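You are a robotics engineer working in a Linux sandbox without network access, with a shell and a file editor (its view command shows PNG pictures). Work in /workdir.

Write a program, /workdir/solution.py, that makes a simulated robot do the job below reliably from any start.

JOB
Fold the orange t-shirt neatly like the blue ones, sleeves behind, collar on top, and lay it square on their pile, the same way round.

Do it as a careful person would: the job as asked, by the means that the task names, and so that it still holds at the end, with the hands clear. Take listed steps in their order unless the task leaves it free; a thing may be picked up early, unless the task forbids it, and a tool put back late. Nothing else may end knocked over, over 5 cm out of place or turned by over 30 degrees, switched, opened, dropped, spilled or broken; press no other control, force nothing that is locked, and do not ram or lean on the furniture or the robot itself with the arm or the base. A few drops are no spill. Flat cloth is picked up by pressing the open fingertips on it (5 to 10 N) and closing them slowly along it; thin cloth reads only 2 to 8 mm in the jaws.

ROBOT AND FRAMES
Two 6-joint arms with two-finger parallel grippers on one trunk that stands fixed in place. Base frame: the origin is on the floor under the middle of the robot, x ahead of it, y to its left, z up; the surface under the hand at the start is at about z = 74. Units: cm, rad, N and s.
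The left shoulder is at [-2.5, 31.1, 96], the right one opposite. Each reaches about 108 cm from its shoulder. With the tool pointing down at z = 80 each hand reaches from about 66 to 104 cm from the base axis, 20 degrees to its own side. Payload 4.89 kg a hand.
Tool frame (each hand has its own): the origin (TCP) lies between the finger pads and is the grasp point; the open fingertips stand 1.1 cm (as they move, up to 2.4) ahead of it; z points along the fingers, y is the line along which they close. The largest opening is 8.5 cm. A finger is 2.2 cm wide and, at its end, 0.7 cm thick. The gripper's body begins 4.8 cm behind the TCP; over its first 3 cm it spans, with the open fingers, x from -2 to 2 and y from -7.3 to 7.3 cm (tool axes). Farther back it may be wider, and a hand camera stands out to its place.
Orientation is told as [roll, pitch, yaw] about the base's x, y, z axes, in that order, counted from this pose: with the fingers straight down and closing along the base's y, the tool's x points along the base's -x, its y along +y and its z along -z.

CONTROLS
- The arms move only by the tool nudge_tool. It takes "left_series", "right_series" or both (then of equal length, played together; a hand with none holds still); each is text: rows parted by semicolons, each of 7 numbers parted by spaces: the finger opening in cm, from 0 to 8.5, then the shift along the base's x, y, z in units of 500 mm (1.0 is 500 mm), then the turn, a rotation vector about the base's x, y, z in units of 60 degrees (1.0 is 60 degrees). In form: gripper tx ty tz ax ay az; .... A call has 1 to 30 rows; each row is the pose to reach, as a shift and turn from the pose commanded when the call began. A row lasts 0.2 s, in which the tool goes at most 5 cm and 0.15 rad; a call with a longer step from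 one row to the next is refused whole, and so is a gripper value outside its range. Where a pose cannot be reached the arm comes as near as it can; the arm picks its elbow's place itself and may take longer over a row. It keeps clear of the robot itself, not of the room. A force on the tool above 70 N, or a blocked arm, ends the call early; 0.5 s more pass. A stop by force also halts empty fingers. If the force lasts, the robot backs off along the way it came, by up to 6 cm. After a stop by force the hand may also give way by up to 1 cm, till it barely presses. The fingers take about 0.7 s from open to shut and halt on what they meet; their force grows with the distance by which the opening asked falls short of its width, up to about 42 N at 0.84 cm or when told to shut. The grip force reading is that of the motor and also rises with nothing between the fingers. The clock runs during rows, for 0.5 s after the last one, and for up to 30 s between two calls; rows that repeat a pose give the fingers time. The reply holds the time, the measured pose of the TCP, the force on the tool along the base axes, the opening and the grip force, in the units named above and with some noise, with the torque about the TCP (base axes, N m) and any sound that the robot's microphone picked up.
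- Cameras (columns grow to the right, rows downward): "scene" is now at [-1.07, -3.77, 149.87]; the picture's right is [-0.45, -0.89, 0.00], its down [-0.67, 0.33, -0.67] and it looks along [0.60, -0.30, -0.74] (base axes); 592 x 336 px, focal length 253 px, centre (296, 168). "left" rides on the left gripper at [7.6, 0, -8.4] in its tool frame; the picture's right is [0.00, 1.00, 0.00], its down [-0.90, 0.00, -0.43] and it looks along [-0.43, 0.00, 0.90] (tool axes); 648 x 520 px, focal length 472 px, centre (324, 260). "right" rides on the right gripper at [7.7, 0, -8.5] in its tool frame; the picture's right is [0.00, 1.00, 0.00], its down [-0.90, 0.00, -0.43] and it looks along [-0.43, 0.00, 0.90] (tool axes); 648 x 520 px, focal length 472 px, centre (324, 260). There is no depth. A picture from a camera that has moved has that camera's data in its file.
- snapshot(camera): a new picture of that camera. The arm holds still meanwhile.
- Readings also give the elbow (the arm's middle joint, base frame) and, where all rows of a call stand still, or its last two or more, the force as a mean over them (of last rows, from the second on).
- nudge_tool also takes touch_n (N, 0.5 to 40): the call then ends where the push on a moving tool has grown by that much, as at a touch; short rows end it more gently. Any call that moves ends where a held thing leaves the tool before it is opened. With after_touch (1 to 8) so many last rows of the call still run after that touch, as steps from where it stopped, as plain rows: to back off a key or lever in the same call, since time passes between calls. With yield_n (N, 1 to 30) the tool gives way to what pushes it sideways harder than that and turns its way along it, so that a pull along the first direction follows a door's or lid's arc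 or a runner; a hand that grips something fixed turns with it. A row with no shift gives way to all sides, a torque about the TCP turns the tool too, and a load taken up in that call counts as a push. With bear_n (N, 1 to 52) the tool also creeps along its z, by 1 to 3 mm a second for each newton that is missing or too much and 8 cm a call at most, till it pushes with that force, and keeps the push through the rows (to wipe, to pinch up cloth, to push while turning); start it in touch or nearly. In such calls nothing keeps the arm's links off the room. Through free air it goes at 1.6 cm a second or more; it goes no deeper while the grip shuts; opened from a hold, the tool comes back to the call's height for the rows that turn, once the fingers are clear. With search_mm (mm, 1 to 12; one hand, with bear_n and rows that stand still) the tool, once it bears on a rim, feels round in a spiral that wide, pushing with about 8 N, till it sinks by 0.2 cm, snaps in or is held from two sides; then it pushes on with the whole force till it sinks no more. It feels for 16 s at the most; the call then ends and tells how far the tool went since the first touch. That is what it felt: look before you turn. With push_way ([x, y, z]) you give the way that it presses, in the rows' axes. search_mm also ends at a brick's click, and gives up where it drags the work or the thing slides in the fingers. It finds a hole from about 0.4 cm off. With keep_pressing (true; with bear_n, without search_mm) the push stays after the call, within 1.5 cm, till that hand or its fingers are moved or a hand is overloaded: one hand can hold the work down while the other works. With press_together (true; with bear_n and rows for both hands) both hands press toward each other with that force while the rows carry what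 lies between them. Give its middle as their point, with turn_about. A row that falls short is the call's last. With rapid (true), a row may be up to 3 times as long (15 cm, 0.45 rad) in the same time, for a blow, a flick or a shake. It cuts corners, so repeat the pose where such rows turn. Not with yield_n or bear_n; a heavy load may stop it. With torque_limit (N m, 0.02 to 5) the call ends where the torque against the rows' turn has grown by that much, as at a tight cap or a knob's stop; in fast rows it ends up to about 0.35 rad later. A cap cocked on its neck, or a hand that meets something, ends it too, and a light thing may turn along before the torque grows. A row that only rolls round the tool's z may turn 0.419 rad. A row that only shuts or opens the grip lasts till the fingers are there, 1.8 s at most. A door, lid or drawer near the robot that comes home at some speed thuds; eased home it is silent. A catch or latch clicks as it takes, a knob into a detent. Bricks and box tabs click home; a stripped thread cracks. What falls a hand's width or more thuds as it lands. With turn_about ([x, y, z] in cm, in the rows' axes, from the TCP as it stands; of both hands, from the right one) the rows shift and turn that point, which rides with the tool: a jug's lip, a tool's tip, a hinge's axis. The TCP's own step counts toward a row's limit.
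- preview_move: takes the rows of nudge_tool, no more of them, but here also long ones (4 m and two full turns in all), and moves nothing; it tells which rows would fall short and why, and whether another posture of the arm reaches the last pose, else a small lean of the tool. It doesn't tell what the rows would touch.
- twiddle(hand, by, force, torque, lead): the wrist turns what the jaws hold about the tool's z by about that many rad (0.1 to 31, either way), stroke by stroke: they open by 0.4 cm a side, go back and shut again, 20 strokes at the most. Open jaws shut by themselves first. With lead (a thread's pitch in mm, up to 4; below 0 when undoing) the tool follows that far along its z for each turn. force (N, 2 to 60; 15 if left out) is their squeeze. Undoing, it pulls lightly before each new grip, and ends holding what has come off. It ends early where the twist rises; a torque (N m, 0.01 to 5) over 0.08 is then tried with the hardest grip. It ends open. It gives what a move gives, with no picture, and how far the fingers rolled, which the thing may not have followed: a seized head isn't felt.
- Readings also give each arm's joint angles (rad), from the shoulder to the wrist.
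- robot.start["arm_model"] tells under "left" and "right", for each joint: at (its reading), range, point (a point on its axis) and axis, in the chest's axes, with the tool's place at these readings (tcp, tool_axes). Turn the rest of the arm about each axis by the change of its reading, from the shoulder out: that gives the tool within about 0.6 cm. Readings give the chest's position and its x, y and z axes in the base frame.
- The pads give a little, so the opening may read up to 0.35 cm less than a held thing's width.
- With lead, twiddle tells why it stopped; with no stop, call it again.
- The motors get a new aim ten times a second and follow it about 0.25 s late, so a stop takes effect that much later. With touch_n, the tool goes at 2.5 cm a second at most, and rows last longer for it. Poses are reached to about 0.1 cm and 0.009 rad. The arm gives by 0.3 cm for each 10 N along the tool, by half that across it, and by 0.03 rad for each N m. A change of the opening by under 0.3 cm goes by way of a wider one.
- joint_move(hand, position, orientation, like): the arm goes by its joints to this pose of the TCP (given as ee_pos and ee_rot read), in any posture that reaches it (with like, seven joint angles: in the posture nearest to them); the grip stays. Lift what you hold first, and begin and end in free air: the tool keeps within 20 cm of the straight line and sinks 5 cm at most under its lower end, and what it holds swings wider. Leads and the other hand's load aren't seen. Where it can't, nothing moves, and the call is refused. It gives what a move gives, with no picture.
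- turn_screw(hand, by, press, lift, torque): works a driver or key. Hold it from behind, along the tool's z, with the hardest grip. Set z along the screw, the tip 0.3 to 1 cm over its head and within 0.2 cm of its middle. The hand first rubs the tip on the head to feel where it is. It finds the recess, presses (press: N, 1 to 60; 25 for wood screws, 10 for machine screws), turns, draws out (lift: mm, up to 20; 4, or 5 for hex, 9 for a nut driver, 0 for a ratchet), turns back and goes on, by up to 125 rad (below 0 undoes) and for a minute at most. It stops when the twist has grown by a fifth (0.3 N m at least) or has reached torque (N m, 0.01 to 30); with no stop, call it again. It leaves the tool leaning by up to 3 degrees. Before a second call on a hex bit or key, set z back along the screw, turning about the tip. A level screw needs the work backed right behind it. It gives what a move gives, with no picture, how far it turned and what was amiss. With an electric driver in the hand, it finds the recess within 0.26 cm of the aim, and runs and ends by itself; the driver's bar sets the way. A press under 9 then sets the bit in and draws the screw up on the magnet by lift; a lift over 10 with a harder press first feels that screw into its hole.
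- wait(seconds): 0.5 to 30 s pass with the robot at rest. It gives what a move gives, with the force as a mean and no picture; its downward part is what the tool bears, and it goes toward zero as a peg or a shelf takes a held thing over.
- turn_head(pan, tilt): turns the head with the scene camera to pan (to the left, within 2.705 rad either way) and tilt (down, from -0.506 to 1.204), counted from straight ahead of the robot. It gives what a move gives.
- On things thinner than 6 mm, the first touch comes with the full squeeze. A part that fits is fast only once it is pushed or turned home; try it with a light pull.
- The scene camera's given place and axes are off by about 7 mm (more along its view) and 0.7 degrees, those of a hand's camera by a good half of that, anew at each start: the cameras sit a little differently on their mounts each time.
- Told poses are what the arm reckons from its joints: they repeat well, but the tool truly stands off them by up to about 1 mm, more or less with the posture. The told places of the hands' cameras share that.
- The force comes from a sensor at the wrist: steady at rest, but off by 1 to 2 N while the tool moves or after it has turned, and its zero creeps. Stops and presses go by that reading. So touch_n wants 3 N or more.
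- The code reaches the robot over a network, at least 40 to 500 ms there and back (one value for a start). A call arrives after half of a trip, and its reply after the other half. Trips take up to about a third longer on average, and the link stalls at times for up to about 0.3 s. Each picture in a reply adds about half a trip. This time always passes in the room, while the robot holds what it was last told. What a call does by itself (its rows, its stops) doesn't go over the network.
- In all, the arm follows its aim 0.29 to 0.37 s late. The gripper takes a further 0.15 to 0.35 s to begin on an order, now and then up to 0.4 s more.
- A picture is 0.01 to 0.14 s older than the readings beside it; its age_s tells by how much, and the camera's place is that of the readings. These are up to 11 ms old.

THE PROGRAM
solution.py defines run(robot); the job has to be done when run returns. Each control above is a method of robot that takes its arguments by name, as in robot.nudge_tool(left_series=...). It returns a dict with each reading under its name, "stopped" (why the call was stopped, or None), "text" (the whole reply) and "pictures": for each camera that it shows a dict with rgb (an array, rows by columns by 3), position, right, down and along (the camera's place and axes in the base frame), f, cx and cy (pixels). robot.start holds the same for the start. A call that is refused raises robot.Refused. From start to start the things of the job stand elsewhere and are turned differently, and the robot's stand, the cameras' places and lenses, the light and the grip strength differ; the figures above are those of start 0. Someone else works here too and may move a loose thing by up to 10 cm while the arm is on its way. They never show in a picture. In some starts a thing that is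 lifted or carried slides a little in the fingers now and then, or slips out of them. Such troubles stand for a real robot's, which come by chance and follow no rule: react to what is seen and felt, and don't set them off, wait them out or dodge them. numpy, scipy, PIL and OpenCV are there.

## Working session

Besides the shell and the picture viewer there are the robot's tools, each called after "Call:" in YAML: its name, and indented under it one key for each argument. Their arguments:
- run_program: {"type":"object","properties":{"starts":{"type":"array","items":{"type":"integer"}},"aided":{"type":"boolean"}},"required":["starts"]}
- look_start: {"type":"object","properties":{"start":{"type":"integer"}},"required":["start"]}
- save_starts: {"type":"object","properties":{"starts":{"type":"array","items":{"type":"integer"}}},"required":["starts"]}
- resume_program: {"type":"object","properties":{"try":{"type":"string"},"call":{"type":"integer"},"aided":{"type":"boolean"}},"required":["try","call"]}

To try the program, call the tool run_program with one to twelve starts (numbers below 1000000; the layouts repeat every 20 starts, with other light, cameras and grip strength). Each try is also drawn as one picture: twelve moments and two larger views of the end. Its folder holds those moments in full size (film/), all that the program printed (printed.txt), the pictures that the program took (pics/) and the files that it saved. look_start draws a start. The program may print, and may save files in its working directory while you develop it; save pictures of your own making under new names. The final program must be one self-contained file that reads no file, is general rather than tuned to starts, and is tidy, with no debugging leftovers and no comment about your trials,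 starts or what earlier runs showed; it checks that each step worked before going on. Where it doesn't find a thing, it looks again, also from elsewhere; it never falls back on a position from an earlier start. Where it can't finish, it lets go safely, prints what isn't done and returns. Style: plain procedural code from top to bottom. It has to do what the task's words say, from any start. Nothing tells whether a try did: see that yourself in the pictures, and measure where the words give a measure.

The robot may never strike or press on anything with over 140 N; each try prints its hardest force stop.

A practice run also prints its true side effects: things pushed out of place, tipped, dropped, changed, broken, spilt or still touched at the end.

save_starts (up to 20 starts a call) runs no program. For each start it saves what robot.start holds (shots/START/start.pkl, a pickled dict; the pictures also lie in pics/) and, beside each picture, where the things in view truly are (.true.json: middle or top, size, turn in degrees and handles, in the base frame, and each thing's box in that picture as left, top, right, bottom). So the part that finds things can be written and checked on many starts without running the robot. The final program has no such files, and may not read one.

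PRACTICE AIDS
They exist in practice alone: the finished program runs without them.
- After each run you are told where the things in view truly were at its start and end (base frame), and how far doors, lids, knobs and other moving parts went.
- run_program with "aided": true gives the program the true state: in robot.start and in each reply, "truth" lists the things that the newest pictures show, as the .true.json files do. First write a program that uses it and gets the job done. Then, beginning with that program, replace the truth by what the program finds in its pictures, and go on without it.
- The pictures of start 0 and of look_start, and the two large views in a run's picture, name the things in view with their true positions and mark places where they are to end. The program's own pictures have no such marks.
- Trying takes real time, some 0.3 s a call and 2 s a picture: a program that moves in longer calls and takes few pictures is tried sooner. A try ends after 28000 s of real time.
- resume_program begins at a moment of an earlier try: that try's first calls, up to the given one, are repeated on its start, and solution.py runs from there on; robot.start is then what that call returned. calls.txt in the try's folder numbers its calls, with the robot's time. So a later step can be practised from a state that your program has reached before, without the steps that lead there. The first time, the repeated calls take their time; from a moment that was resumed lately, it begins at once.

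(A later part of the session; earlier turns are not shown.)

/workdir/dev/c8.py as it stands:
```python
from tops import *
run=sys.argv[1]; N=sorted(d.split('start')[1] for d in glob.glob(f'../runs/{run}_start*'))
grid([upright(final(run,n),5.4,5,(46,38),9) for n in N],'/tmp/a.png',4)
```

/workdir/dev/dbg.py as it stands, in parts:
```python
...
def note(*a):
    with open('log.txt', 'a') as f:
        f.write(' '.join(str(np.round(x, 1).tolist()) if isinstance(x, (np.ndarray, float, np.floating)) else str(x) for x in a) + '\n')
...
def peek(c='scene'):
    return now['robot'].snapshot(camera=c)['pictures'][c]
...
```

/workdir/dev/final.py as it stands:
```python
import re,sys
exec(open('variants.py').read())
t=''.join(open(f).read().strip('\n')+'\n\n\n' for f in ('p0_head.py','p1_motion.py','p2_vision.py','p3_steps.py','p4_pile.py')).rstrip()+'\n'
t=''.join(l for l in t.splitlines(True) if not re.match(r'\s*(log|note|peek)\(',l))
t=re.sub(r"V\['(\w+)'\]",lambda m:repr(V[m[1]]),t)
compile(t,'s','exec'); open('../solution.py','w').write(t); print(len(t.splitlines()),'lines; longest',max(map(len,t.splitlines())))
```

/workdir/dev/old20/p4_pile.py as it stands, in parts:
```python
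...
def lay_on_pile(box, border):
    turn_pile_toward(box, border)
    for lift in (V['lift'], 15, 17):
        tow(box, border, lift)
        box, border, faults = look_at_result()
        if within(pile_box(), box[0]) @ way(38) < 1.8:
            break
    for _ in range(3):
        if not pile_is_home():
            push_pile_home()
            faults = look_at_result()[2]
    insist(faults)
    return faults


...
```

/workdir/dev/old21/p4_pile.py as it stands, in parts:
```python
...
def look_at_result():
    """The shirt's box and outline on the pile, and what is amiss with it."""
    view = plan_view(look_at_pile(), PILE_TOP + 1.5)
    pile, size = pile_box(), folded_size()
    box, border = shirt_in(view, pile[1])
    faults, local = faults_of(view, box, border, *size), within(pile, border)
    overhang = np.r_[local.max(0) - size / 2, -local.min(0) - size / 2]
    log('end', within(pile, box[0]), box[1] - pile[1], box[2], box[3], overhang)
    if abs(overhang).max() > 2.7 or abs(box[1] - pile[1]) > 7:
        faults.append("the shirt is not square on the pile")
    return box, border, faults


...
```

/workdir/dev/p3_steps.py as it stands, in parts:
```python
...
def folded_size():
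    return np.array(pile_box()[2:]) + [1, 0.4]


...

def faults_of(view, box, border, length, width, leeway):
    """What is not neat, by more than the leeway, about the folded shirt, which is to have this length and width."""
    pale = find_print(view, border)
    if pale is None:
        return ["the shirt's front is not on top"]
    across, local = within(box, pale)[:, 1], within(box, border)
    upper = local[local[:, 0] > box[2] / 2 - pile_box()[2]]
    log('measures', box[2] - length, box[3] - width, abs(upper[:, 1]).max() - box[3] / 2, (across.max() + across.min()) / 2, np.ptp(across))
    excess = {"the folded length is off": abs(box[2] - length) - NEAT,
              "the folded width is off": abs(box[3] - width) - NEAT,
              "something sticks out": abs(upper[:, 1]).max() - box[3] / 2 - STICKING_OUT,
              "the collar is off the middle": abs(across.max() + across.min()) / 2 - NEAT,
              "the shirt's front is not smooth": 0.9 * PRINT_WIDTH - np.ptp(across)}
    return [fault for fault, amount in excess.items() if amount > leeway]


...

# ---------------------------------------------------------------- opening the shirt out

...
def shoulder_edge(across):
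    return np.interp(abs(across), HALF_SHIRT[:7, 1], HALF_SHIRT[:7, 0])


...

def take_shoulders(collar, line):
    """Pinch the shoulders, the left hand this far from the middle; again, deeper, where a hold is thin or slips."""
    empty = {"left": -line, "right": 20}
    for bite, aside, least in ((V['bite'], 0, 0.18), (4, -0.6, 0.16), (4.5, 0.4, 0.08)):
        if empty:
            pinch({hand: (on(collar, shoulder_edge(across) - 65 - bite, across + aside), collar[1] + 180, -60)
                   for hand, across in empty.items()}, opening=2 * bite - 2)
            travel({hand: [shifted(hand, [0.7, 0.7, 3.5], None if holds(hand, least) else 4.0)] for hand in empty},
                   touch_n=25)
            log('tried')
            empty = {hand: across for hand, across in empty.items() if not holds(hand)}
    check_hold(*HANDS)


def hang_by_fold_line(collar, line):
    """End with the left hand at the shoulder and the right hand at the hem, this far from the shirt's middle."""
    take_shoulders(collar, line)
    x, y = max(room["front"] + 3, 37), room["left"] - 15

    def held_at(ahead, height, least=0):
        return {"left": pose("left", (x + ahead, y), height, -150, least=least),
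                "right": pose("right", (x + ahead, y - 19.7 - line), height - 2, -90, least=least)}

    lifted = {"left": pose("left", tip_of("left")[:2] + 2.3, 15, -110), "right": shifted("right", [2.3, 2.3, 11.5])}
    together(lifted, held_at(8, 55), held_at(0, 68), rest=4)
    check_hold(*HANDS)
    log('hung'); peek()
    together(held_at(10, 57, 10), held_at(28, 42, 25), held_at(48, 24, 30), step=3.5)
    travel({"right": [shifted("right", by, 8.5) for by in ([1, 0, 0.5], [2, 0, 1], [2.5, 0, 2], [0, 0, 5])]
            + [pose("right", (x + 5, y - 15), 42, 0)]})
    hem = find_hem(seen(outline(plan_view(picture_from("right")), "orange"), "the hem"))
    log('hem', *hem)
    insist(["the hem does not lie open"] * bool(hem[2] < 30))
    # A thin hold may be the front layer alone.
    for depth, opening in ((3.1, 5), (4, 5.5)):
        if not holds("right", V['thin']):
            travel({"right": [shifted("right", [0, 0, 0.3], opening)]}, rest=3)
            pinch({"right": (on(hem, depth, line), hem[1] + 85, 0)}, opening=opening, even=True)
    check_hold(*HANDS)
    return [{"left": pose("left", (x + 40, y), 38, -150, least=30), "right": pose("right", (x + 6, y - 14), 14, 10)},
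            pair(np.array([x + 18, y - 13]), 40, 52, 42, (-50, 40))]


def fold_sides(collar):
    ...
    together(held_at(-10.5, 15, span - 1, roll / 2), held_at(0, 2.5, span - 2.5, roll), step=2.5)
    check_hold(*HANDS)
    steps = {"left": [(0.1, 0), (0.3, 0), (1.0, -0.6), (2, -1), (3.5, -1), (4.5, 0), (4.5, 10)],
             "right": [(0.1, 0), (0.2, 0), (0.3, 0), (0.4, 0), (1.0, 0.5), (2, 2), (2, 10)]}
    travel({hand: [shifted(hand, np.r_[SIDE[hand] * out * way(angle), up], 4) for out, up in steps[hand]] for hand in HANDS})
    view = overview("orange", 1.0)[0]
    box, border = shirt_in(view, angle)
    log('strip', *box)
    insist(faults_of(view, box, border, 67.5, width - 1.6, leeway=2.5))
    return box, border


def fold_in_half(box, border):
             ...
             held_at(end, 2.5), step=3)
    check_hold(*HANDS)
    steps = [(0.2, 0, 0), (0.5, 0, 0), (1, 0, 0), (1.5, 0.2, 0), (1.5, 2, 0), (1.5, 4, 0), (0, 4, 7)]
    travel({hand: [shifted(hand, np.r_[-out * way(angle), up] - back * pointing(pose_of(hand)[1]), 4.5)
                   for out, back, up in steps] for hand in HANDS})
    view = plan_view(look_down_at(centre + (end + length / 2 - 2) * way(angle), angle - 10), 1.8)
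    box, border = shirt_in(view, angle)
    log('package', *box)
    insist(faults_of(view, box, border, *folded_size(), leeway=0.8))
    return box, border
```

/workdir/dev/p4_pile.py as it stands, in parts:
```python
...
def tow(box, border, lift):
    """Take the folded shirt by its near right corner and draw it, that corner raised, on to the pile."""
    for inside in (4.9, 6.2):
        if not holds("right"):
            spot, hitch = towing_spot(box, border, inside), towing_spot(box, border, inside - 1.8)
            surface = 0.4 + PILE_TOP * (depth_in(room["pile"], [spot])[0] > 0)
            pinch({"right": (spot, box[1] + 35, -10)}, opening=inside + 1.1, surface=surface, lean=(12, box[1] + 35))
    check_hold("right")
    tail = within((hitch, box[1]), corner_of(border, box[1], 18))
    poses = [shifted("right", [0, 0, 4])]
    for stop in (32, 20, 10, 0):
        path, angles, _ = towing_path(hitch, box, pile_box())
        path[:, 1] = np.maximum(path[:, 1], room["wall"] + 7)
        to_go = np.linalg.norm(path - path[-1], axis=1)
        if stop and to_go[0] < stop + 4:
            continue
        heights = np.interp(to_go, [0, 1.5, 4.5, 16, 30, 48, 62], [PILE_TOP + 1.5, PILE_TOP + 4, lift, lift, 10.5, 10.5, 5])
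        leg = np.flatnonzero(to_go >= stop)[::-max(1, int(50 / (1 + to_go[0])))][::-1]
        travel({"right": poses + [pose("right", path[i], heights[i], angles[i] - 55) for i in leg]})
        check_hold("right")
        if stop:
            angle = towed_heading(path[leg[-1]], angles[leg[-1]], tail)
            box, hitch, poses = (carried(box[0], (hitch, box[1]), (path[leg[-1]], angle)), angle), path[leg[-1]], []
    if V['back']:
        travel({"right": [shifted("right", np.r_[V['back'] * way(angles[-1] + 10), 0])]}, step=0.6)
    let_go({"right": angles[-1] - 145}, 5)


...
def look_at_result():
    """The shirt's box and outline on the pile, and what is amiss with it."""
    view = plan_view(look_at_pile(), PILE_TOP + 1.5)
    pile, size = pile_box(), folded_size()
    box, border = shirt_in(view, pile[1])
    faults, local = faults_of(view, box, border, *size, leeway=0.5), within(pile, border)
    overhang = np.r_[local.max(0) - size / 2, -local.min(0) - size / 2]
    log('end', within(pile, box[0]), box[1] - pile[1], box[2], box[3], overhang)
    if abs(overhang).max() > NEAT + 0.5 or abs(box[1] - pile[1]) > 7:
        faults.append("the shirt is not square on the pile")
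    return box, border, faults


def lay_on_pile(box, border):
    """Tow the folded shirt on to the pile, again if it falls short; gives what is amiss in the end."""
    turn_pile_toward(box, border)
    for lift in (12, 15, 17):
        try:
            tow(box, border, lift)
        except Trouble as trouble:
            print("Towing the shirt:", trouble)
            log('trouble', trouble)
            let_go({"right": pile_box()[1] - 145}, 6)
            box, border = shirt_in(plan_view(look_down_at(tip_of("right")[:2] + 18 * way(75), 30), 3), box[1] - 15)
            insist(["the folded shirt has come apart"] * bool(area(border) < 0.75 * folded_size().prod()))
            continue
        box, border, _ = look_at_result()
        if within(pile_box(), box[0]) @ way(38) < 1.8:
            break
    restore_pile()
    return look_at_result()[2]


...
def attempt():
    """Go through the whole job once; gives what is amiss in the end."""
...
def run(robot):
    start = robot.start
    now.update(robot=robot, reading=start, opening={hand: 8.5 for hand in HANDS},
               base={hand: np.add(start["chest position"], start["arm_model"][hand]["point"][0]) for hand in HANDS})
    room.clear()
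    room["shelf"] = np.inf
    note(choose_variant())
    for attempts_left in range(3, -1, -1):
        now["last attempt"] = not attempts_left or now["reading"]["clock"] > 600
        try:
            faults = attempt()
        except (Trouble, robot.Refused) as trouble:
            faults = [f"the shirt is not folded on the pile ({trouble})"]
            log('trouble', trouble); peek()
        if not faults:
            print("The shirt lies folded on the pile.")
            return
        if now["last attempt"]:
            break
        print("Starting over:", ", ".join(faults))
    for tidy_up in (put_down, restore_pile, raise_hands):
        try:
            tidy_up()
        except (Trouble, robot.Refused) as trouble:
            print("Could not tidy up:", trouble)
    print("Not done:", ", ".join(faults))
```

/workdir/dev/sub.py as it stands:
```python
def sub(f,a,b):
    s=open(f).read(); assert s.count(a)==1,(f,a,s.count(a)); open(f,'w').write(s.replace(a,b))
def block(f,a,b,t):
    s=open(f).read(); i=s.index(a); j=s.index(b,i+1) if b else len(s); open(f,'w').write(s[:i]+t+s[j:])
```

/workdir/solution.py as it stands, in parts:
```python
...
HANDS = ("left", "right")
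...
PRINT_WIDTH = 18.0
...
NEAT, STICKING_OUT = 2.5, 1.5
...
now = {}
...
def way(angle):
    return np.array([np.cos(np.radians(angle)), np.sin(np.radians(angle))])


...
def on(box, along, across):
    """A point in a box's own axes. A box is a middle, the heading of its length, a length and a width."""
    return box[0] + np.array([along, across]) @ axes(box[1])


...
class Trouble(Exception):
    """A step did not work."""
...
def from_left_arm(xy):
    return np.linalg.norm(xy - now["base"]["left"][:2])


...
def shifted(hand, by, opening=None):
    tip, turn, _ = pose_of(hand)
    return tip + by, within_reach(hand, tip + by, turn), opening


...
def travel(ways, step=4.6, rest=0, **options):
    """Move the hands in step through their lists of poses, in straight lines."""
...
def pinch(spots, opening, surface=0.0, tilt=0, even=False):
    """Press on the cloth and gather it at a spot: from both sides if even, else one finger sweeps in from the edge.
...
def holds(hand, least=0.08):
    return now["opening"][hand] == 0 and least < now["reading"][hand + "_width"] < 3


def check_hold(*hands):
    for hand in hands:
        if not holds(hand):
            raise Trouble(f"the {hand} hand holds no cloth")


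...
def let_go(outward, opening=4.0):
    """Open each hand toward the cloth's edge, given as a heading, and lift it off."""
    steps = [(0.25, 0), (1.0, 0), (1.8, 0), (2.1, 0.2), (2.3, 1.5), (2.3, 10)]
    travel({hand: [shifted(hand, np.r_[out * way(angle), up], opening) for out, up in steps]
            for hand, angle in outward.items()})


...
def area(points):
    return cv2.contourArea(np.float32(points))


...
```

View /tmp/a.png

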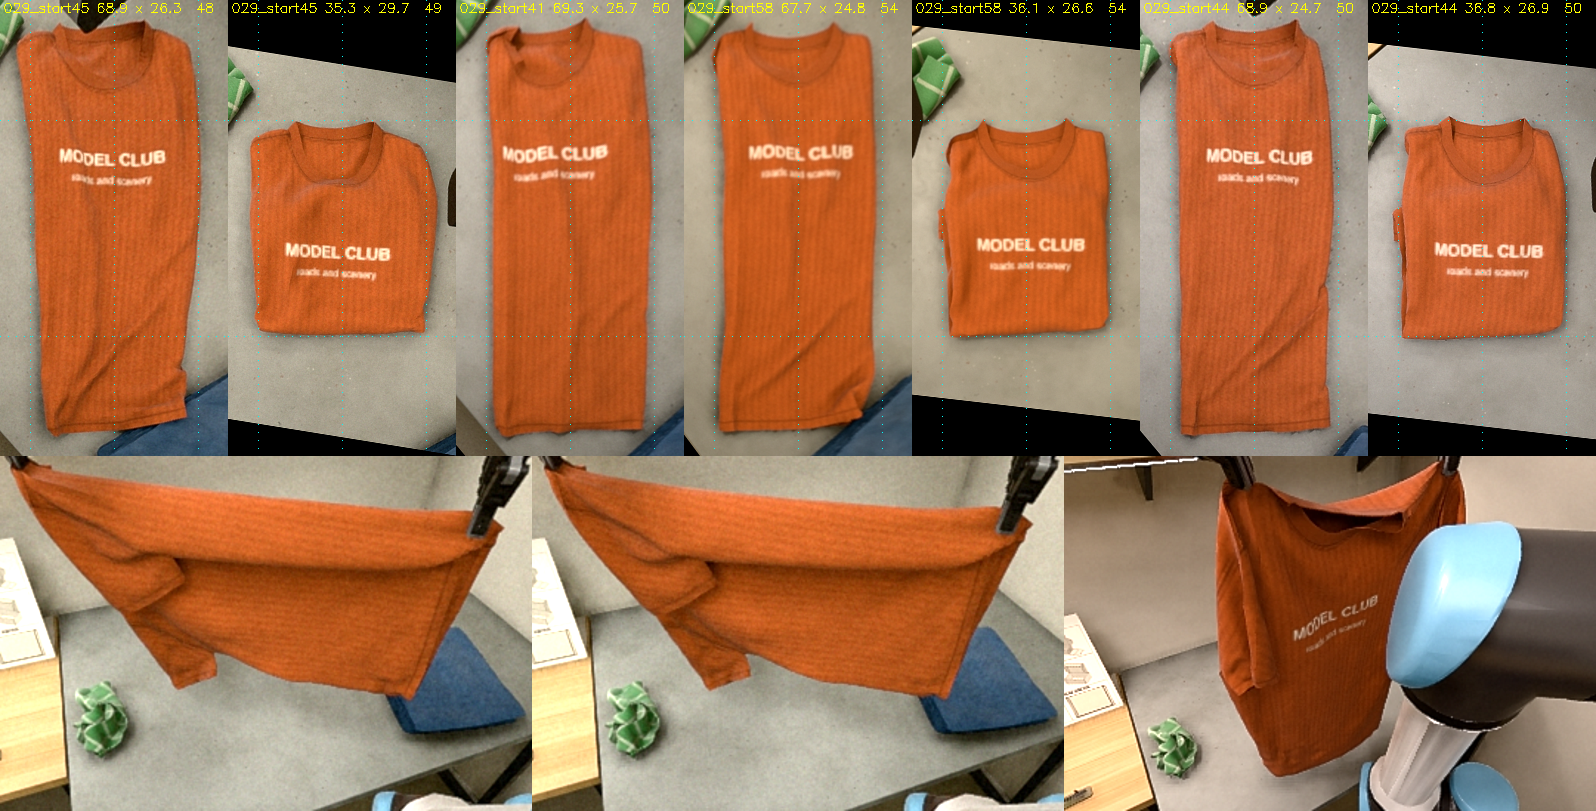

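```bash
cd /workdir/dev; mkdir -p old29; cp p?_*.py variants.py old29/; cat > /tmp/e.py <<'E'
from sub import *
f='p3_steps.py'
block(f,'def take_shoulders(','def hang_by_fold_line(','''def take_shoulders(collar, line):
    """Pinch the shoulders, the left hand this far from the middle; again, deeper, where a hold is thin or slips."""
    # Far out, the left hand leans and so grips short of its fingertips.
    short = 0.12 * max(0, from_left_arm(on(collar, -6, -line)) - 90)
    empty, lift = {"left": short - line - 0.5, "right": 20}, np.array([0.7, 0.7, 3.5])
    for bite, aside, least in ((3.4, 0, 0.18), (4, 0, 0.18), (4.4, -0.5, 0.16), (4.8, 0.5, 0.08)):
        pinch({hand: (on(collar, shoulder_edge(across) - 65 - bite, across + aside), collar[1] + 180, -60)
               for hand, across in empty.items()}, opening=2 * bite - 2)
        travel({hand: [shifted(hand, lift)] for hand in empty}, touch_n=25)
        log('tried')
        empty = {hand: across for hand, across in empty.items() if not holds(hand, least)}
        if not empty:
            break
        travel({hand: [shifted(hand, -0.7 * lift)] for hand in empty})
        let_go({hand: collar[1] for hand in empty})
    check_hold(*HANDS)


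''')
block(f,'def faults_of(','    pale = find_print','''def faults_of(view, box, border, length, width):
    """By how much the folded shirt, which is to have this length and width, is beyond each limit of neatness."""
''')
sub(f,'''return ["the shirt's front is not on top"]''','''return {"the shirt's front is not on top": np.inf}''')
block(f,'    excess = {"the folded length','# ---------------------------------------------------------------- opening','''    return {"the folded length is off": abs(box[2] - length) - NEAT,
            "the folded width is off": abs(box[3] - width) - NEAT,
            "something sticks out": abs(upper[:, 1]).max() - box[3] / 2 - STICKING_OUT,
            "the collar is off the middle": abs(across.max() + across.min()) / 2 - NEAT,
            "the shirt's front is not smooth": 0.9 * PRINT_WIDTH - np.ptp(across)}


def beyond(faults, leeway):
    return ", ".join(fault for fault, amount in faults.items() if amount > leeway)


def insist(faults, leeway=0):
    """Give this attempt up over any fault beyond the leeway, unless it is the last attempt."""
    note('faults', [beyond(faults, leeway)] if beyond(faults, leeway) else [])
    if beyond(faults, leeway) and not now["last attempt"]:
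        raise Trouble(beyond(faults, leeway))


''')
sub(f,'insist(["the hem does not lie open"] * bool(hem[2] < 30))','insist({"the hem does not lie open": 30 - hem[2]})')
sub(f,'width - 1.6, leeway=2.5))','width - 1.6), leeway=2.5)')
sub(f,'*folded_size(), leeway=0.8))','*folded_size()), leeway=1.3)')
f='p4_pile.py'
sub(f,'''    if V['back']:
        travel({"right": [shifted("right", np.r_[V['back'] * way(angles[-1] + 10), 0])]}, step=0.6)
''','')
sub(f,'faults_of(view, box, border, *size, leeway=0.5)','faults_of(view, box, border, *size)')
block(f,'    if abs(overhang).max() > NEAT','    return box, border, faults','''    faults["the shirt is not square on the pile"] = abs(overhang).max() - NEAT
''')
sub(f,'insist(["the folded shirt has come apart"] * bool(area(border) < 0.75 * folded_size().prod()))','insist({"the folded shirt has come apart": 0.75 * folded_size().prod() - area(border)})')
sub(f,'''    return look_at_result()[2]''','''    faults = look_at_result()[2]
    insist(faults, leeway=1.5)
    return beyond(faults, 0.5)''')
block(f,'    for attempts_left in range(3, -1, -1):',None,'''    for attempts_left in range(3, -1, -1):
        now["last attempt"] = not attempts_left or now["reading"]["clock"] > 600
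        try:
            amiss = attempt()
            print("The shirt lies folded on the pile" + (f", but {amiss}." if amiss else "."))
            return
        except (Trouble, robot.Refused) as trouble:
            print("This attempt failed:", trouble)
            log('trouble', trouble); peek()
        if now["last attempt"]:
            break
    for tidy_up in (put_down, restore_pile, raise_hands):
        try:
            tidy_up()
        except (Trouble, robot.Refused) as trouble:
            print("Could not tidy up:", trouble)
    print("Not done: the shirt does not lie folded on the pile.")
''')
E
PYTHONPATH=. python3 /tmp/e.py; cat > variants.py <<'E'
V=dict(rounds=6,beside=9,dB=2.1,dtop=2.7,aside=8.5,ease=0.6,dL=1,again=0,thin=0.28,skew=1.5,d=2.7)
VARIANTS={}
E
python3 final.py; cp ../solution.py final_030.py; python3 m2.py 0 5 12 14 15 2>&1 | tail; cat ev2.py
```

```text
1010 lines; longest 126
0 Traceback (most recent call last):
  File "/workdir/dev/m2.py", line 18, in <module>
    print(n,end=' '); G['run'](Robot(n,pics,G))
                      ~~~~~~~~^^^^^^^^^^^^^^^^^
  File "<string>", line 998, in run
  File "<string>", line 984, in attempt
  File "<string>", line 722, in fold_sides
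  File "<string>", line 527, in insist
  File "<string>", line 522, in beyond
AttributeError: 'list' object has no attribute 'items'
"""usage: ev2.py RUN  'n px py yaw neckx necky; ...' """
from tops import *
exec(open('final_022.py').read().replace('def run(','def run_('))
run=sys.argv[1]; T=[]
for row in sys.argv[2].split(';'):
    n,px,py,yaw,nx,ny=map(float,row.split()); n=int(n)
    P=(np.array([px,py]),yaw+90); half=np.array([37.2,28.6])/2
    v=plan_view(load(final(run,n)),5.2); b=outline(v,'orange'); l=within(P,b); box=fit_box(b,P[1]); e=np.r_[l.max(0)-half,-l.min(0)-half]
    lb=within(box,b); pa=within(box,find_print(v,b))[:,1]
    T.append(np.r_[e,box[2],box[3],np.ptp(lb[:,1]),box[1]-P[1],within(P,np.array([nx,ny])),within(box,np.array([nx,ny]))[1],(pa.max()+pa.min())/2,area(b)/box[2]/np.ptp(lb[:,1])*100])
    print(n,' '.join('%5.1f'%x for x in T[-1]))
print('      far  left  near right   len   wid  wmax  turn neckx necky  inbox print fill'); print('avg',' '.join('%5.1f'%x for x in np.mean(T,0))); print('sd ',' '.join('%5.1f'%x for x in np.std(T,0)))
```

Call:
run_program:
  starts: [112,113,114,115,116,117,118,119,122,125,129,131]

```text
start 112: the program ran to its end; ended at 214 s after 82 calls; force stops 0; side effects: none; picture: runs/030_start112/film.png
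truly, at the start (base frame, cm): orange t-shirt middle [55.7, -36.8, 78.4], its own corners (two of the hem, then the upper outer ends) [[46.3, -35.6, 74.4], [57.1, -35.2, 74.2], [45.1, -47.7, 75.2], [50.3, -29.5, 74.1]], the middle of its top edge [65.8, -42.3, 74.4], 12% lying open; green rag middle [67.7, 2.6, 76.1], its own corners [[68.2, 8.7, 74.2], [59.5, 5.1, 74.2], [75.1, 4.7, 76.4], [77.9, 3.9, 74.1]], 24% lying open
truly, at the end (base frame, cm): orange t-shirt middle [50.4, -89.7, 79.2], its own corners (two of the hem, then the upper outer ends) [[61.8, -85.4, 78.5], [62.9, -92.9, 78.7], [56.4, -87.7, 79.6], [57.3, -95.5, 79.4]], the middle of its top edge [70.0, -88.8, 78.1], 30% lying open; rusty roadside barrier middle [65.5, 31.3, 75.2], turned -86.0 degrees; folded blue t-shirt middle [52.5, -89.5, 76.9], turned -87.0 degrees
The shirt lies folded on the pile.

start 113: the program ran to its end; ended at 222 s after 82 calls; force stops 0; side effects: none; picture: runs/030_start113/film.png
truly, at the start (base frame, cm): orange t-shirt middle [61.6, -23.8, 78.4], its own corners (two of the hem, then the upper outer ends) [[52.6, -20.9, 74.4], [63.4, -22.4, 74.2], [49.2, -32.5, 75.2], [57.6, -15.6, 74.1]], the middle of its top edge [70.6, -31.1, 74.4], 12% lying open; green rag middle [77.7, 7.6, 76.1], its own corners [[78.1, 13.7, 74.2], [69.5, 10.1, 74.2], [85.1, 9.7, 76.4], [87.9, 8.9, 74.1]], 24% lying open; folded blue t-shirt middle [61.3, -76.5, 76.9], turned -93.0 degrees; folded blue t-shirt middle [62.9, -76.6, 74.9], turned -96.0 degrees
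truly, at the end (base frame, cm): orange t-shirt middle [57.0, -76.2, 79.1], its own corners (two of the hem, then the upper outer ends) [[68.7, -76.0, 78.9], [68.7, -78.2, 79.3], [64.1, -73.6, 79.7], [63.6, -81.6, 80.0]], the middle of its top edge [76.5, -77.4, 78.1], 29% lying open; folded blue t-shirt middle [59.5, -76.5, 76.9], turned -92.0 degrees
The shirt lies folded on the pile.

start 114: the program ran to its end; ended at 217 s after 82 calls; force stops 0; side effects: none; picture: runs/030_start114/film.png
truly, at the start (base frame, cm): orange t-shirt middle [60.5, -29.4, 78.4], its own corners (two of the hem, then the upper outer ends) [[51.1, -28.8, 74.4], [61.9, -27.7, 74.2], [50.6, -40.9, 75.2], [54.7, -22.4, 74.1]], the middle of its top edge [71.0, -34.3, 74.4], 12% lying open; green rag middle [72.7, 2.6, 76.1], its own corners [[73.2, 8.7, 74.2], [64.5, 5.1, 74.2], [80.1, 4.7, 76.4], [82.9, 3.9, 74.1]], 24% lying open; folded blue t-shirt middle [56.5, -83.9, 76.9], turned -85.0 degrees; folded blue t-shirt middle [58.0, -82.8, 74.9], turned -87.0 degrees
truly, at the end (base frame, cm): orange t-shirt middle [54.7, -84.0, 79.1], its own corners (two of the hem, then the upper outer ends) [[66.1, -83.3, 79.5], [66.5, -88.0, 79.0], [62.5, -84.2, 79.1], [62.6, -92.8, 80.6]], the middle of its top edge [74.3, -83.7, 78.1], 29% lying open; folded blue t-shirt middle [55.4, -83.6, 76.9], turned -87.0 degrees
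The shirt lies folded on the pile.

start 115: the program ran to its end; ended at 224 s after 82 calls; force stops 0; side effects: none; picture: runs/030_start115/film.png
truly, at the start (base frame, cm): orange t-shirt middle [58.3, -43.0, 78.4], its own corners (two of the hem, then the upper outer ends) [[48.9, -41.9, 74.4], [59.7, -41.3, 74.2], [47.8, -54.0, 75.2], [52.7, -35.8, 74.1]], the middle of its top edge [68.5, -48.4, 74.4], 12% lying open
truly, at the end (base frame, cm): orange t-shirt middle [53.1, -91.0, 79.2], its own corners (two of the hem, then the upper outer ends) [[63.3, -92.3, 78.8], [62.7, -95.9, 79.0], [61.1, -89.9, 79.6], [59.2, -99.6, 79.4]], the middle of its top edge [73.6, -93.9, 77.7], 29% lying open; folded blue t-shirt middle [54.5, -90.3, 76.9], turned -93.0 degrees
The shirt lies folded on the pile.

start 116: the program ran to its end; ended at 216 s after 82 calls; force stops 0; side effects: none; picture: runs/030_start116/film.png
truly, at the start (base frame, cm): orange t-shirt middle [47.7, -31.2, 78.4], its own corners (two of the hem, then the upper outer ends) [[38.2, -31.6, 74.4], [48.8, -29.3, 74.2], [39.1, -43.7, 75.2], [41.1, -24.9, 74.1]], the middle of its top edge [58.6, -34.9, 74.4], 12% lying open; green rag middle [62.7, 7.6, 76.1], its own corners [[63.1, 13.7, 74.2], [54.5, 10.1, 74.2], [70.1, 9.7, 76.4], [72.9, 8.9, 74.1]], 24% lying open; folded blue t-shirt middle [46.3, -84.4, 76.9], turned -96.0 degrees; folded blue t-shirt middle [47.9, -84.7, 74.9], turned -99.0 degrees
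truly, at the end (base frame, cm): orange t-shirt middle [43.6, -84.3, 79.1], its own corners (two of the hem, then the upper outer ends) [[54.0, -84.2, 79.2], [54.4, -88.4, 78.5], [51.7, -85.3, 78.8], [50.1, -91.3, 79.3]], the middle of its top edge [63.7, -86.7, 78.1], 29% lying open; rusty roadside barrier middle [60.5, 36.3, 75.2], turned -86.0 degrees; green rag middle [62.7, 7.6, 76.1], its own corners [[63.2, 13.7, 74.2], [54.5, 10.1, 74.2], [71.6, 8.9, 76.4], [73.0, 9.5, 74.1]], 24% lying open; folded blue t-shirt middle [46.1, -84.6, 76.9], turned -96.0 degrees
The shirt lies folded on the pile.

start 117: the program ran to its end; ended at 218 s after 82 calls; force stops 0; side effects: none; picture: runs/030_start117/film.png
truly, at the start (base frame, cm): orange t-shirt middle [47.4, -27.0, 78.4], its own corners (two of the hem, then the upper outer ends) [[38.0, -26.1, 74.4], [48.8, -25.3, 74.2], [37.2, -38.2, 75.2], [41.7, -19.9, 74.1]], the middle of its top edge [57.7, -32.2, 74.4], 12% lying open; folded blue t-shirt middle [48.5, -79.7, 76.9], turned -99.0 degrees; folded blue t-shirt middle [50.1, -79.7, 74.9], turned -101.0 degrees; green rag middle [62.7, 7.6, 76.1], its own corners [[63.1, 13.7, 74.2], [54.5, 10.1, 74.2], [70.1, 9.7, 76.4], [72.9, 8.9, 74.1]], 24% lying open
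truly, at the end (base frame, cm): orange t-shirt middle [46.1, -79.3, 79.3], its own corners (two of the hem, then the upper outer ends) [[60.6, -78.7, 78.8], [57.3, -84.7, 79.1], [51.4, -83.3, 79.3], [51.3, -86.0, 81.1]], the middle of its top edge [64.9, -80.8, 78.2], 29% lying open; rusty roadside barrier middle [60.5, 36.3, 75.2], turned -86.0 degrees; green rag middle [62.7, 7.6, 76.0], its own corners [[63.1, 13.8, 74.2], [54.5, 10.1, 74.2], [71.8, 8.7, 76.1], [72.9, 9.6, 74.1]], 25% lying open; folded blue t-shirt middle [47.3, -79.5, 76.9], turned -99.0 degrees
The shirt lies folded on the pile.

start 118: the program ran to its end; ended at 228 s after 82 calls; force stops 0; side effects: none; picture: runs/030_start118/film.png
truly, at the start (base frame, cm): orange t-shirt middle [51.5, -38.4, 78.4], its own corners (two of the hem, then the upper outer ends) [[42.0, -38.0, 74.4], [52.8, -36.7, 74.2], [41.8, -50.1, 75.2], [45.5, -31.6, 74.1]], the middle of its top edge [62.1, -43.1, 74.4], 12% lying open; green rag middle [62.7, 2.6, 76.1], its own corners [[63.2, 8.7, 74.2], [54.5, 5.1, 74.2], [70.1, 4.7, 76.4], [72.9, 3.9, 74.1]], 24% lying open; folded blue t-shirt middle [48.9, -83.5, 76.9], turned -84.0 degrees; folded blue t-shirt middle [50.4, -82.3, 74.9], turned -86.0 degrees
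truly, at the end (base frame, cm): orange t-shirt middle [47.2, -84.1, 79.1], its own corners (two of the hem, then the upper outer ends) [[58.3, -83.6, 79.0], [58.4, -87.1, 79.0], [51.6, -79.8, 79.5], [54.5, -91.2, 79.4]], the middle of its top edge [66.8, -84.1, 78.1], 30% lying open; rusty roadside barrier middle [60.5, 31.3, 75.2], turned -86.0 degrees; folded blue t-shirt middle [48.0, -83.9, 76.9], turned -86.0 degrees; green rag middle [63.1, 3.0, 76.1], its own corners [[63.5, 10.8, 74.5], [55.1, 5.3, 74.2], [71.0, 4.2, 76.4], [73.1, 4.3, 74.1]], 25% lying open
The shirt lies folded on the pile.

start 119: the program ran to its end; ended at 225 s after 82 calls; force stops 0; side effects: none; picture: runs/030_start119/film.png
truly, at the start (base frame, cm): orange t-shirt middle [60.7, -33.5, 78.4], its own corners (two of the hem, then the upper outer ends) [[51.4, -31.8, 74.4], [62.3, -31.9, 74.2], [49.6, -43.8, 75.2], [55.7, -25.9, 74.1]], the middle of its top edge [70.6, -39.5, 74.4], 12% lying open; green rag middle [77.7, 2.6, 76.1], its own corners [[78.2, 8.7, 74.2], [69.5, 5.1, 74.2], [85.1, 4.7, 76.4], [87.9, 3.9, 74.1]], 24% lying open
truly, at the end (base frame, cm): orange t-shirt middle [60.7, -80.4, 79.2], its own corners (two of the hem, then the upper outer ends) [[73.2, -79.0, 79.6], [73.4, -80.9, 79.2], [66.1, -75.4, 78.9], [67.6, -87.5, 79.7]], the middle of its top edge [79.3, -78.4, 78.1], 28% lying open; folded blue t-shirt middle [62.7, -80.1, 76.9], turned -86.0 degrees
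The shirt lies folded on the pile.

start 122: the program ran to its end; ended at 428 s after 177 calls; force stops 1, the hardest at 187 N; side effects: none; picture: runs/030_start122/film.png
truly, at the start (base frame, cm): orange t-shirt middle [59.8, -34.7, 78.4], its own corners (two of the hem, then the upper outer ends) [[50.4, -35.8, 74.5], [60.9, -32.8, 74.2], [52.1, -47.8, 75.2], [52.8, -28.9, 74.1]], the middle of its top edge [71.0, -37.7, 74.4], 12% lying open; green rag middle [72.7, 2.6, 76.1], its own corners [[73.2, 8.7, 74.2], [64.5, 5.1, 74.2], [80.1, 4.7, 76.4], [82.9, 3.9, 74.1]], 24% lying open
truly, at the end (base frame, cm): orange t-shirt middle [59.9, -26.9, 76.3], its own corners (two of the hem, then the upper outer ends) [[74.6, -4.7, 75.4], [78.2, -23.2, 75.4], [52.9, -29.0, 74.4], [48.2, -36.8, 74.1]], the middle of its top edge [51.3, -42.3, 75.9], 24% lying open
This attempt failed: stopped in row 7 (right hand): the force on the tool passed its limit at 187 N (the readings are from after the stop); the commanded pose is now the measured one
Opening the shirt again: the right hand holds no cloth
Opening the shirt again: the right hand holds no cloth
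Opening the shirt again: the right hand holds no cloth
Opening the shirt again: the right hand holds no cloth
Opening the shirt again: the right hand holds no cloth
Opening the shirt again: the right hand holds no cloth
This attempt failed: the shirt does not open out
Opening the shirt again: the right hand holds no cloth
Opening the shirt again: the right hand holds no cloth
Opening the shirt again: the right hand holds no cloth
Opening the shirt again: the right hand holds no cloth
Opening the shirt again: the right hand holds no cloth
Opening the shirt again: the right hand holds no cloth
This attempt failed: the shirt does not open out
Opening the shirt again: the right hand holds no cloth
Opening the shirt again: the right hand holds no cloth
Opening the shirt again: the right hand holds no cloth
Opening the shirt again: the right hand holds no cloth
Opening the shirt again: the right hand holds no cloth
Opening the shirt again: the right hand holds no cloth
This attempt failed: the shirt does not open out
Not done: the shirt does not lie folded on the pile.

start 125: the program ran to its end; ended at 207 s after 82 calls; force stops 0; side effects: none; picture: runs/030_start125/film.png
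truly, at the start (base frame, cm): orange t-shirt middle [54.7, -27.7, 78.4], its own corners (two of the hem, then the upper outer ends) [[45.3, -27.3, 74.4], [56.0, -26.0, 74.2], [45.0, -39.4, 75.2], [48.7, -20.9, 74.1]], the middle of its top edge [65.3, -32.4, 74.4], 12% lying open; green rag middle [67.7, 12.6, 76.1], its own corners [[68.1, 18.7, 74.2], [59.5, 15.1, 74.2], [75.1, 14.7, 76.4], [77.9, 13.9, 74.1]], 24% lying open; folded blue t-shirt middle [53.6, -69.4, 76.9], turned -100.0 degrees; folded blue t-shirt middle [55.1, -69.2, 74.9], turned -102.0 degrees
truly, at the end (base frame, cm): orange t-shirt middle [52.2, -69.4, 79.1], its own corners (two of the hem, then the upper outer ends) [[64.9, -71.5, 78.7], [60.7, -75.4, 79.6], [57.8, -70.6, 78.7], [57.1, -78.5, 79.8]], the middle of its top edge [71.4, -72.4, 77.7], 30% lying open; folded blue t-shirt middle [52.4, -69.3, 76.9], turned -102.0 degrees; green rag middle [67.7, 12.5, 75.9], its own corners [[68.0, 18.9, 74.2], [59.5, 15.1, 74.2], [77.5, 12.3, 76.0], [78.0, 14.7, 74.1]], 26% lying open
The shirt lies folded on the pile.

start 129: the program ran to its end; ended at 227 s after 83 calls; force stops 0; side effects: none; picture: runs/030_start129/film.png
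truly, at the start (base frame, cm): orange t-shirt middle [56.2, -40.0, 78.4], its own corners (two of the hem, then the upper outer ends) [[47.0, -38.2, 74.4], [57.8, -38.4, 74.2], [45.0, -50.2, 75.2], [51.3, -32.3, 74.1]], the middle of its top edge [66.0, -46.1, 74.4], 12% lying open; green rag middle [67.7, -7.4, 76.1], its own corners [[68.2, -1.3, 74.2], [59.5, -4.9, 74.2], [75.2, -5.3, 76.4], [77.9, -6.1, 74.1]], 24% lying open
truly, at the end (base frame, cm): orange t-shirt middle [50.7, -99.3, 79.2], its own corners (two of the hem, then the upper outer ends) [[62.9, -100.1, 78.3], [61.7, -104.4, 78.9], [57.4, -101.5, 79.2], [55.9, -106.9, 79.5]], the middle of its top edge [70.0, -103.9, 78.1], 30% lying open; rusty roadside barrier middle [65.5, 21.3, 75.2], turned -86.0 degrees; folded blue t-shirt middle [52.3, -99.6, 76.9], turned -104.0 degrees
The shirt lies folded on the pile.

start 131: the program ran to its end; ended at 216 s after 82 calls; force stops 0; side effects: none; picture: runs/030_start131/film.png
truly, at the start (base frame, cm): orange t-shirt middle [53.6, -43.1, 78.4], its own corners (two of the hem, then the upper outer ends) [[44.1, -43.5, 74.4], [54.7, -41.2, 74.2], [45.0, -55.6, 75.2], [47.0, -36.8, 74.1]], the middle of its top edge [64.5, -46.8, 74.4], 12% lying open; green rag middle [62.7, -2.4, 76.1], its own corners [[63.2, 3.7, 74.2], [54.5, 0.1, 74.2], [70.2, -0.3, 76.4], [72.9, -1.1, 74.1]], 24% lying open; rusty roadside barrier middle [60.5, 26.3, 75.2], turned -86.0 degrees
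truly, at the end (base frame, cm): orange t-shirt middle [44.9, -90.2, 79.1], its own corners (two of the hem, then the upper outer ends) [[56.4, -86.4, 78.7], [58.0, -92.7, 78.8], [52.8, -86.7, 78.9], [52.9, -95.8, 80.2]], the middle of its top edge [63.6, -87.3, 78.1], 29% lying open; rusty roadside barrier middle [60.5, 26.3, 75.2], turned -86.0 degrees; folded blue t-shirt middle [47.3, -89.6, 76.9], turned -83.0 degrees
The shirt lies folded on the pile.
```

```bash
cd /workdir/dev; python3 sh.py 030; python3 c8.py 030
```

```text
112  54.1  68.4  67.1  25.4   0.3   1.0   0.7   4.0   2.4 | 53.7  36.4  35.1  27.4  -0.4  -0.9   0.9  -1.5   1.2 |  3.0  37.6  35.6  28.3   4.6   4.1   2.6  -1.1   0.9
113  59.2  69.0  66.2  25.9  -9.2   0.9  -0.3   3.7   1.9 | 61.2  35.9  34.0  27.8   0.8   0.5   1.2  -1.0   1.1 | -2.6  37.2  34.8  28.3   3.6   2.8   3.3  -1.0   1.5
114  59.9  69.2  67.1  25.3  -1.1   0.0   0.3   3.3   4.6 | 61.2  36.5  35.2  27.6  -0.2   4.1   0.7  -0.5   0.6 | -0.3  37.9  35.8  28.4   3.7   7.1   3.9   0.0   0.7
115  64.5  68.7  67.2  24.9   0.2   1.2   2.1   5.0   4.3 | 66.6  37.6  35.9  26.4   2.2   3.1   3.4  -2.5   3.1 | -7.0  38.5  36.3  27.1   4.8   6.1   2.4  -1.5   2.3
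116  50.2  68.4  66.1  25.5   1.1   4.2   0.1   1.9   2.6 | 54.0  37.1  35.1  27.2   0.7   3.1   3.3  -2.1   2.5 | -5.9  38.5  36.0  27.3   4.3   5.7   4.1  -1.8   2.6
117  48.9  69.3  67.2  25.3  -7.3  -0.1  -0.3   5.3   2.9 | 51.8  34.8  33.3  28.2   1.9   1.5   2.0   1.3  -1.0 | -9.3  36.2  34.0  28.7   6.1   5.2   3.5   1.9  -1.4
118  53.9  68.8  66.4  26.3  -0.7   0.0   0.4   3.5   4.0 | 56.5  37.6  35.1  27.5   3.1   2.1   1.6  -1.3   1.6 | -1.0  38.1  35.3  28.1   4.6   5.5   1.5  -0.6   0.4
119  63.9  68.4  65.9  25.0  -6.0   0.2   1.2   2.5   2.4 | 63.1  35.3  33.6  26.2  -0.7   0.9  -0.4  -0.2   0.1 |  4.9  35.9  33.9  26.7   2.1   3.9   1.7  -0.7   1.0Traceback (most recent call last):
  File "/workdir/dev/sh.py", line 14, in <module>
    T.append(meas(P[6],1,52)+meas(P[7],1.8,55)+meas(final(run,n),5.2,0)); t=T[-1]
             ~~~~^^^^^^^^^^^
  File "/workdir/dev/sh.py", line 4, in meas
    v=plan_view(load(f),z); b=outline(v,'orange'); box=fit_box(b,near); l=within(box,b); p=within(box,find_print(v,b))
                                                                                           ~~~~~~^^^^^^^^^^^^^^^^^^^^^
  File "<string>", line 75, in within
TypeError: unsupported operand type(s) for -: 'NoneType' and 'float'
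```

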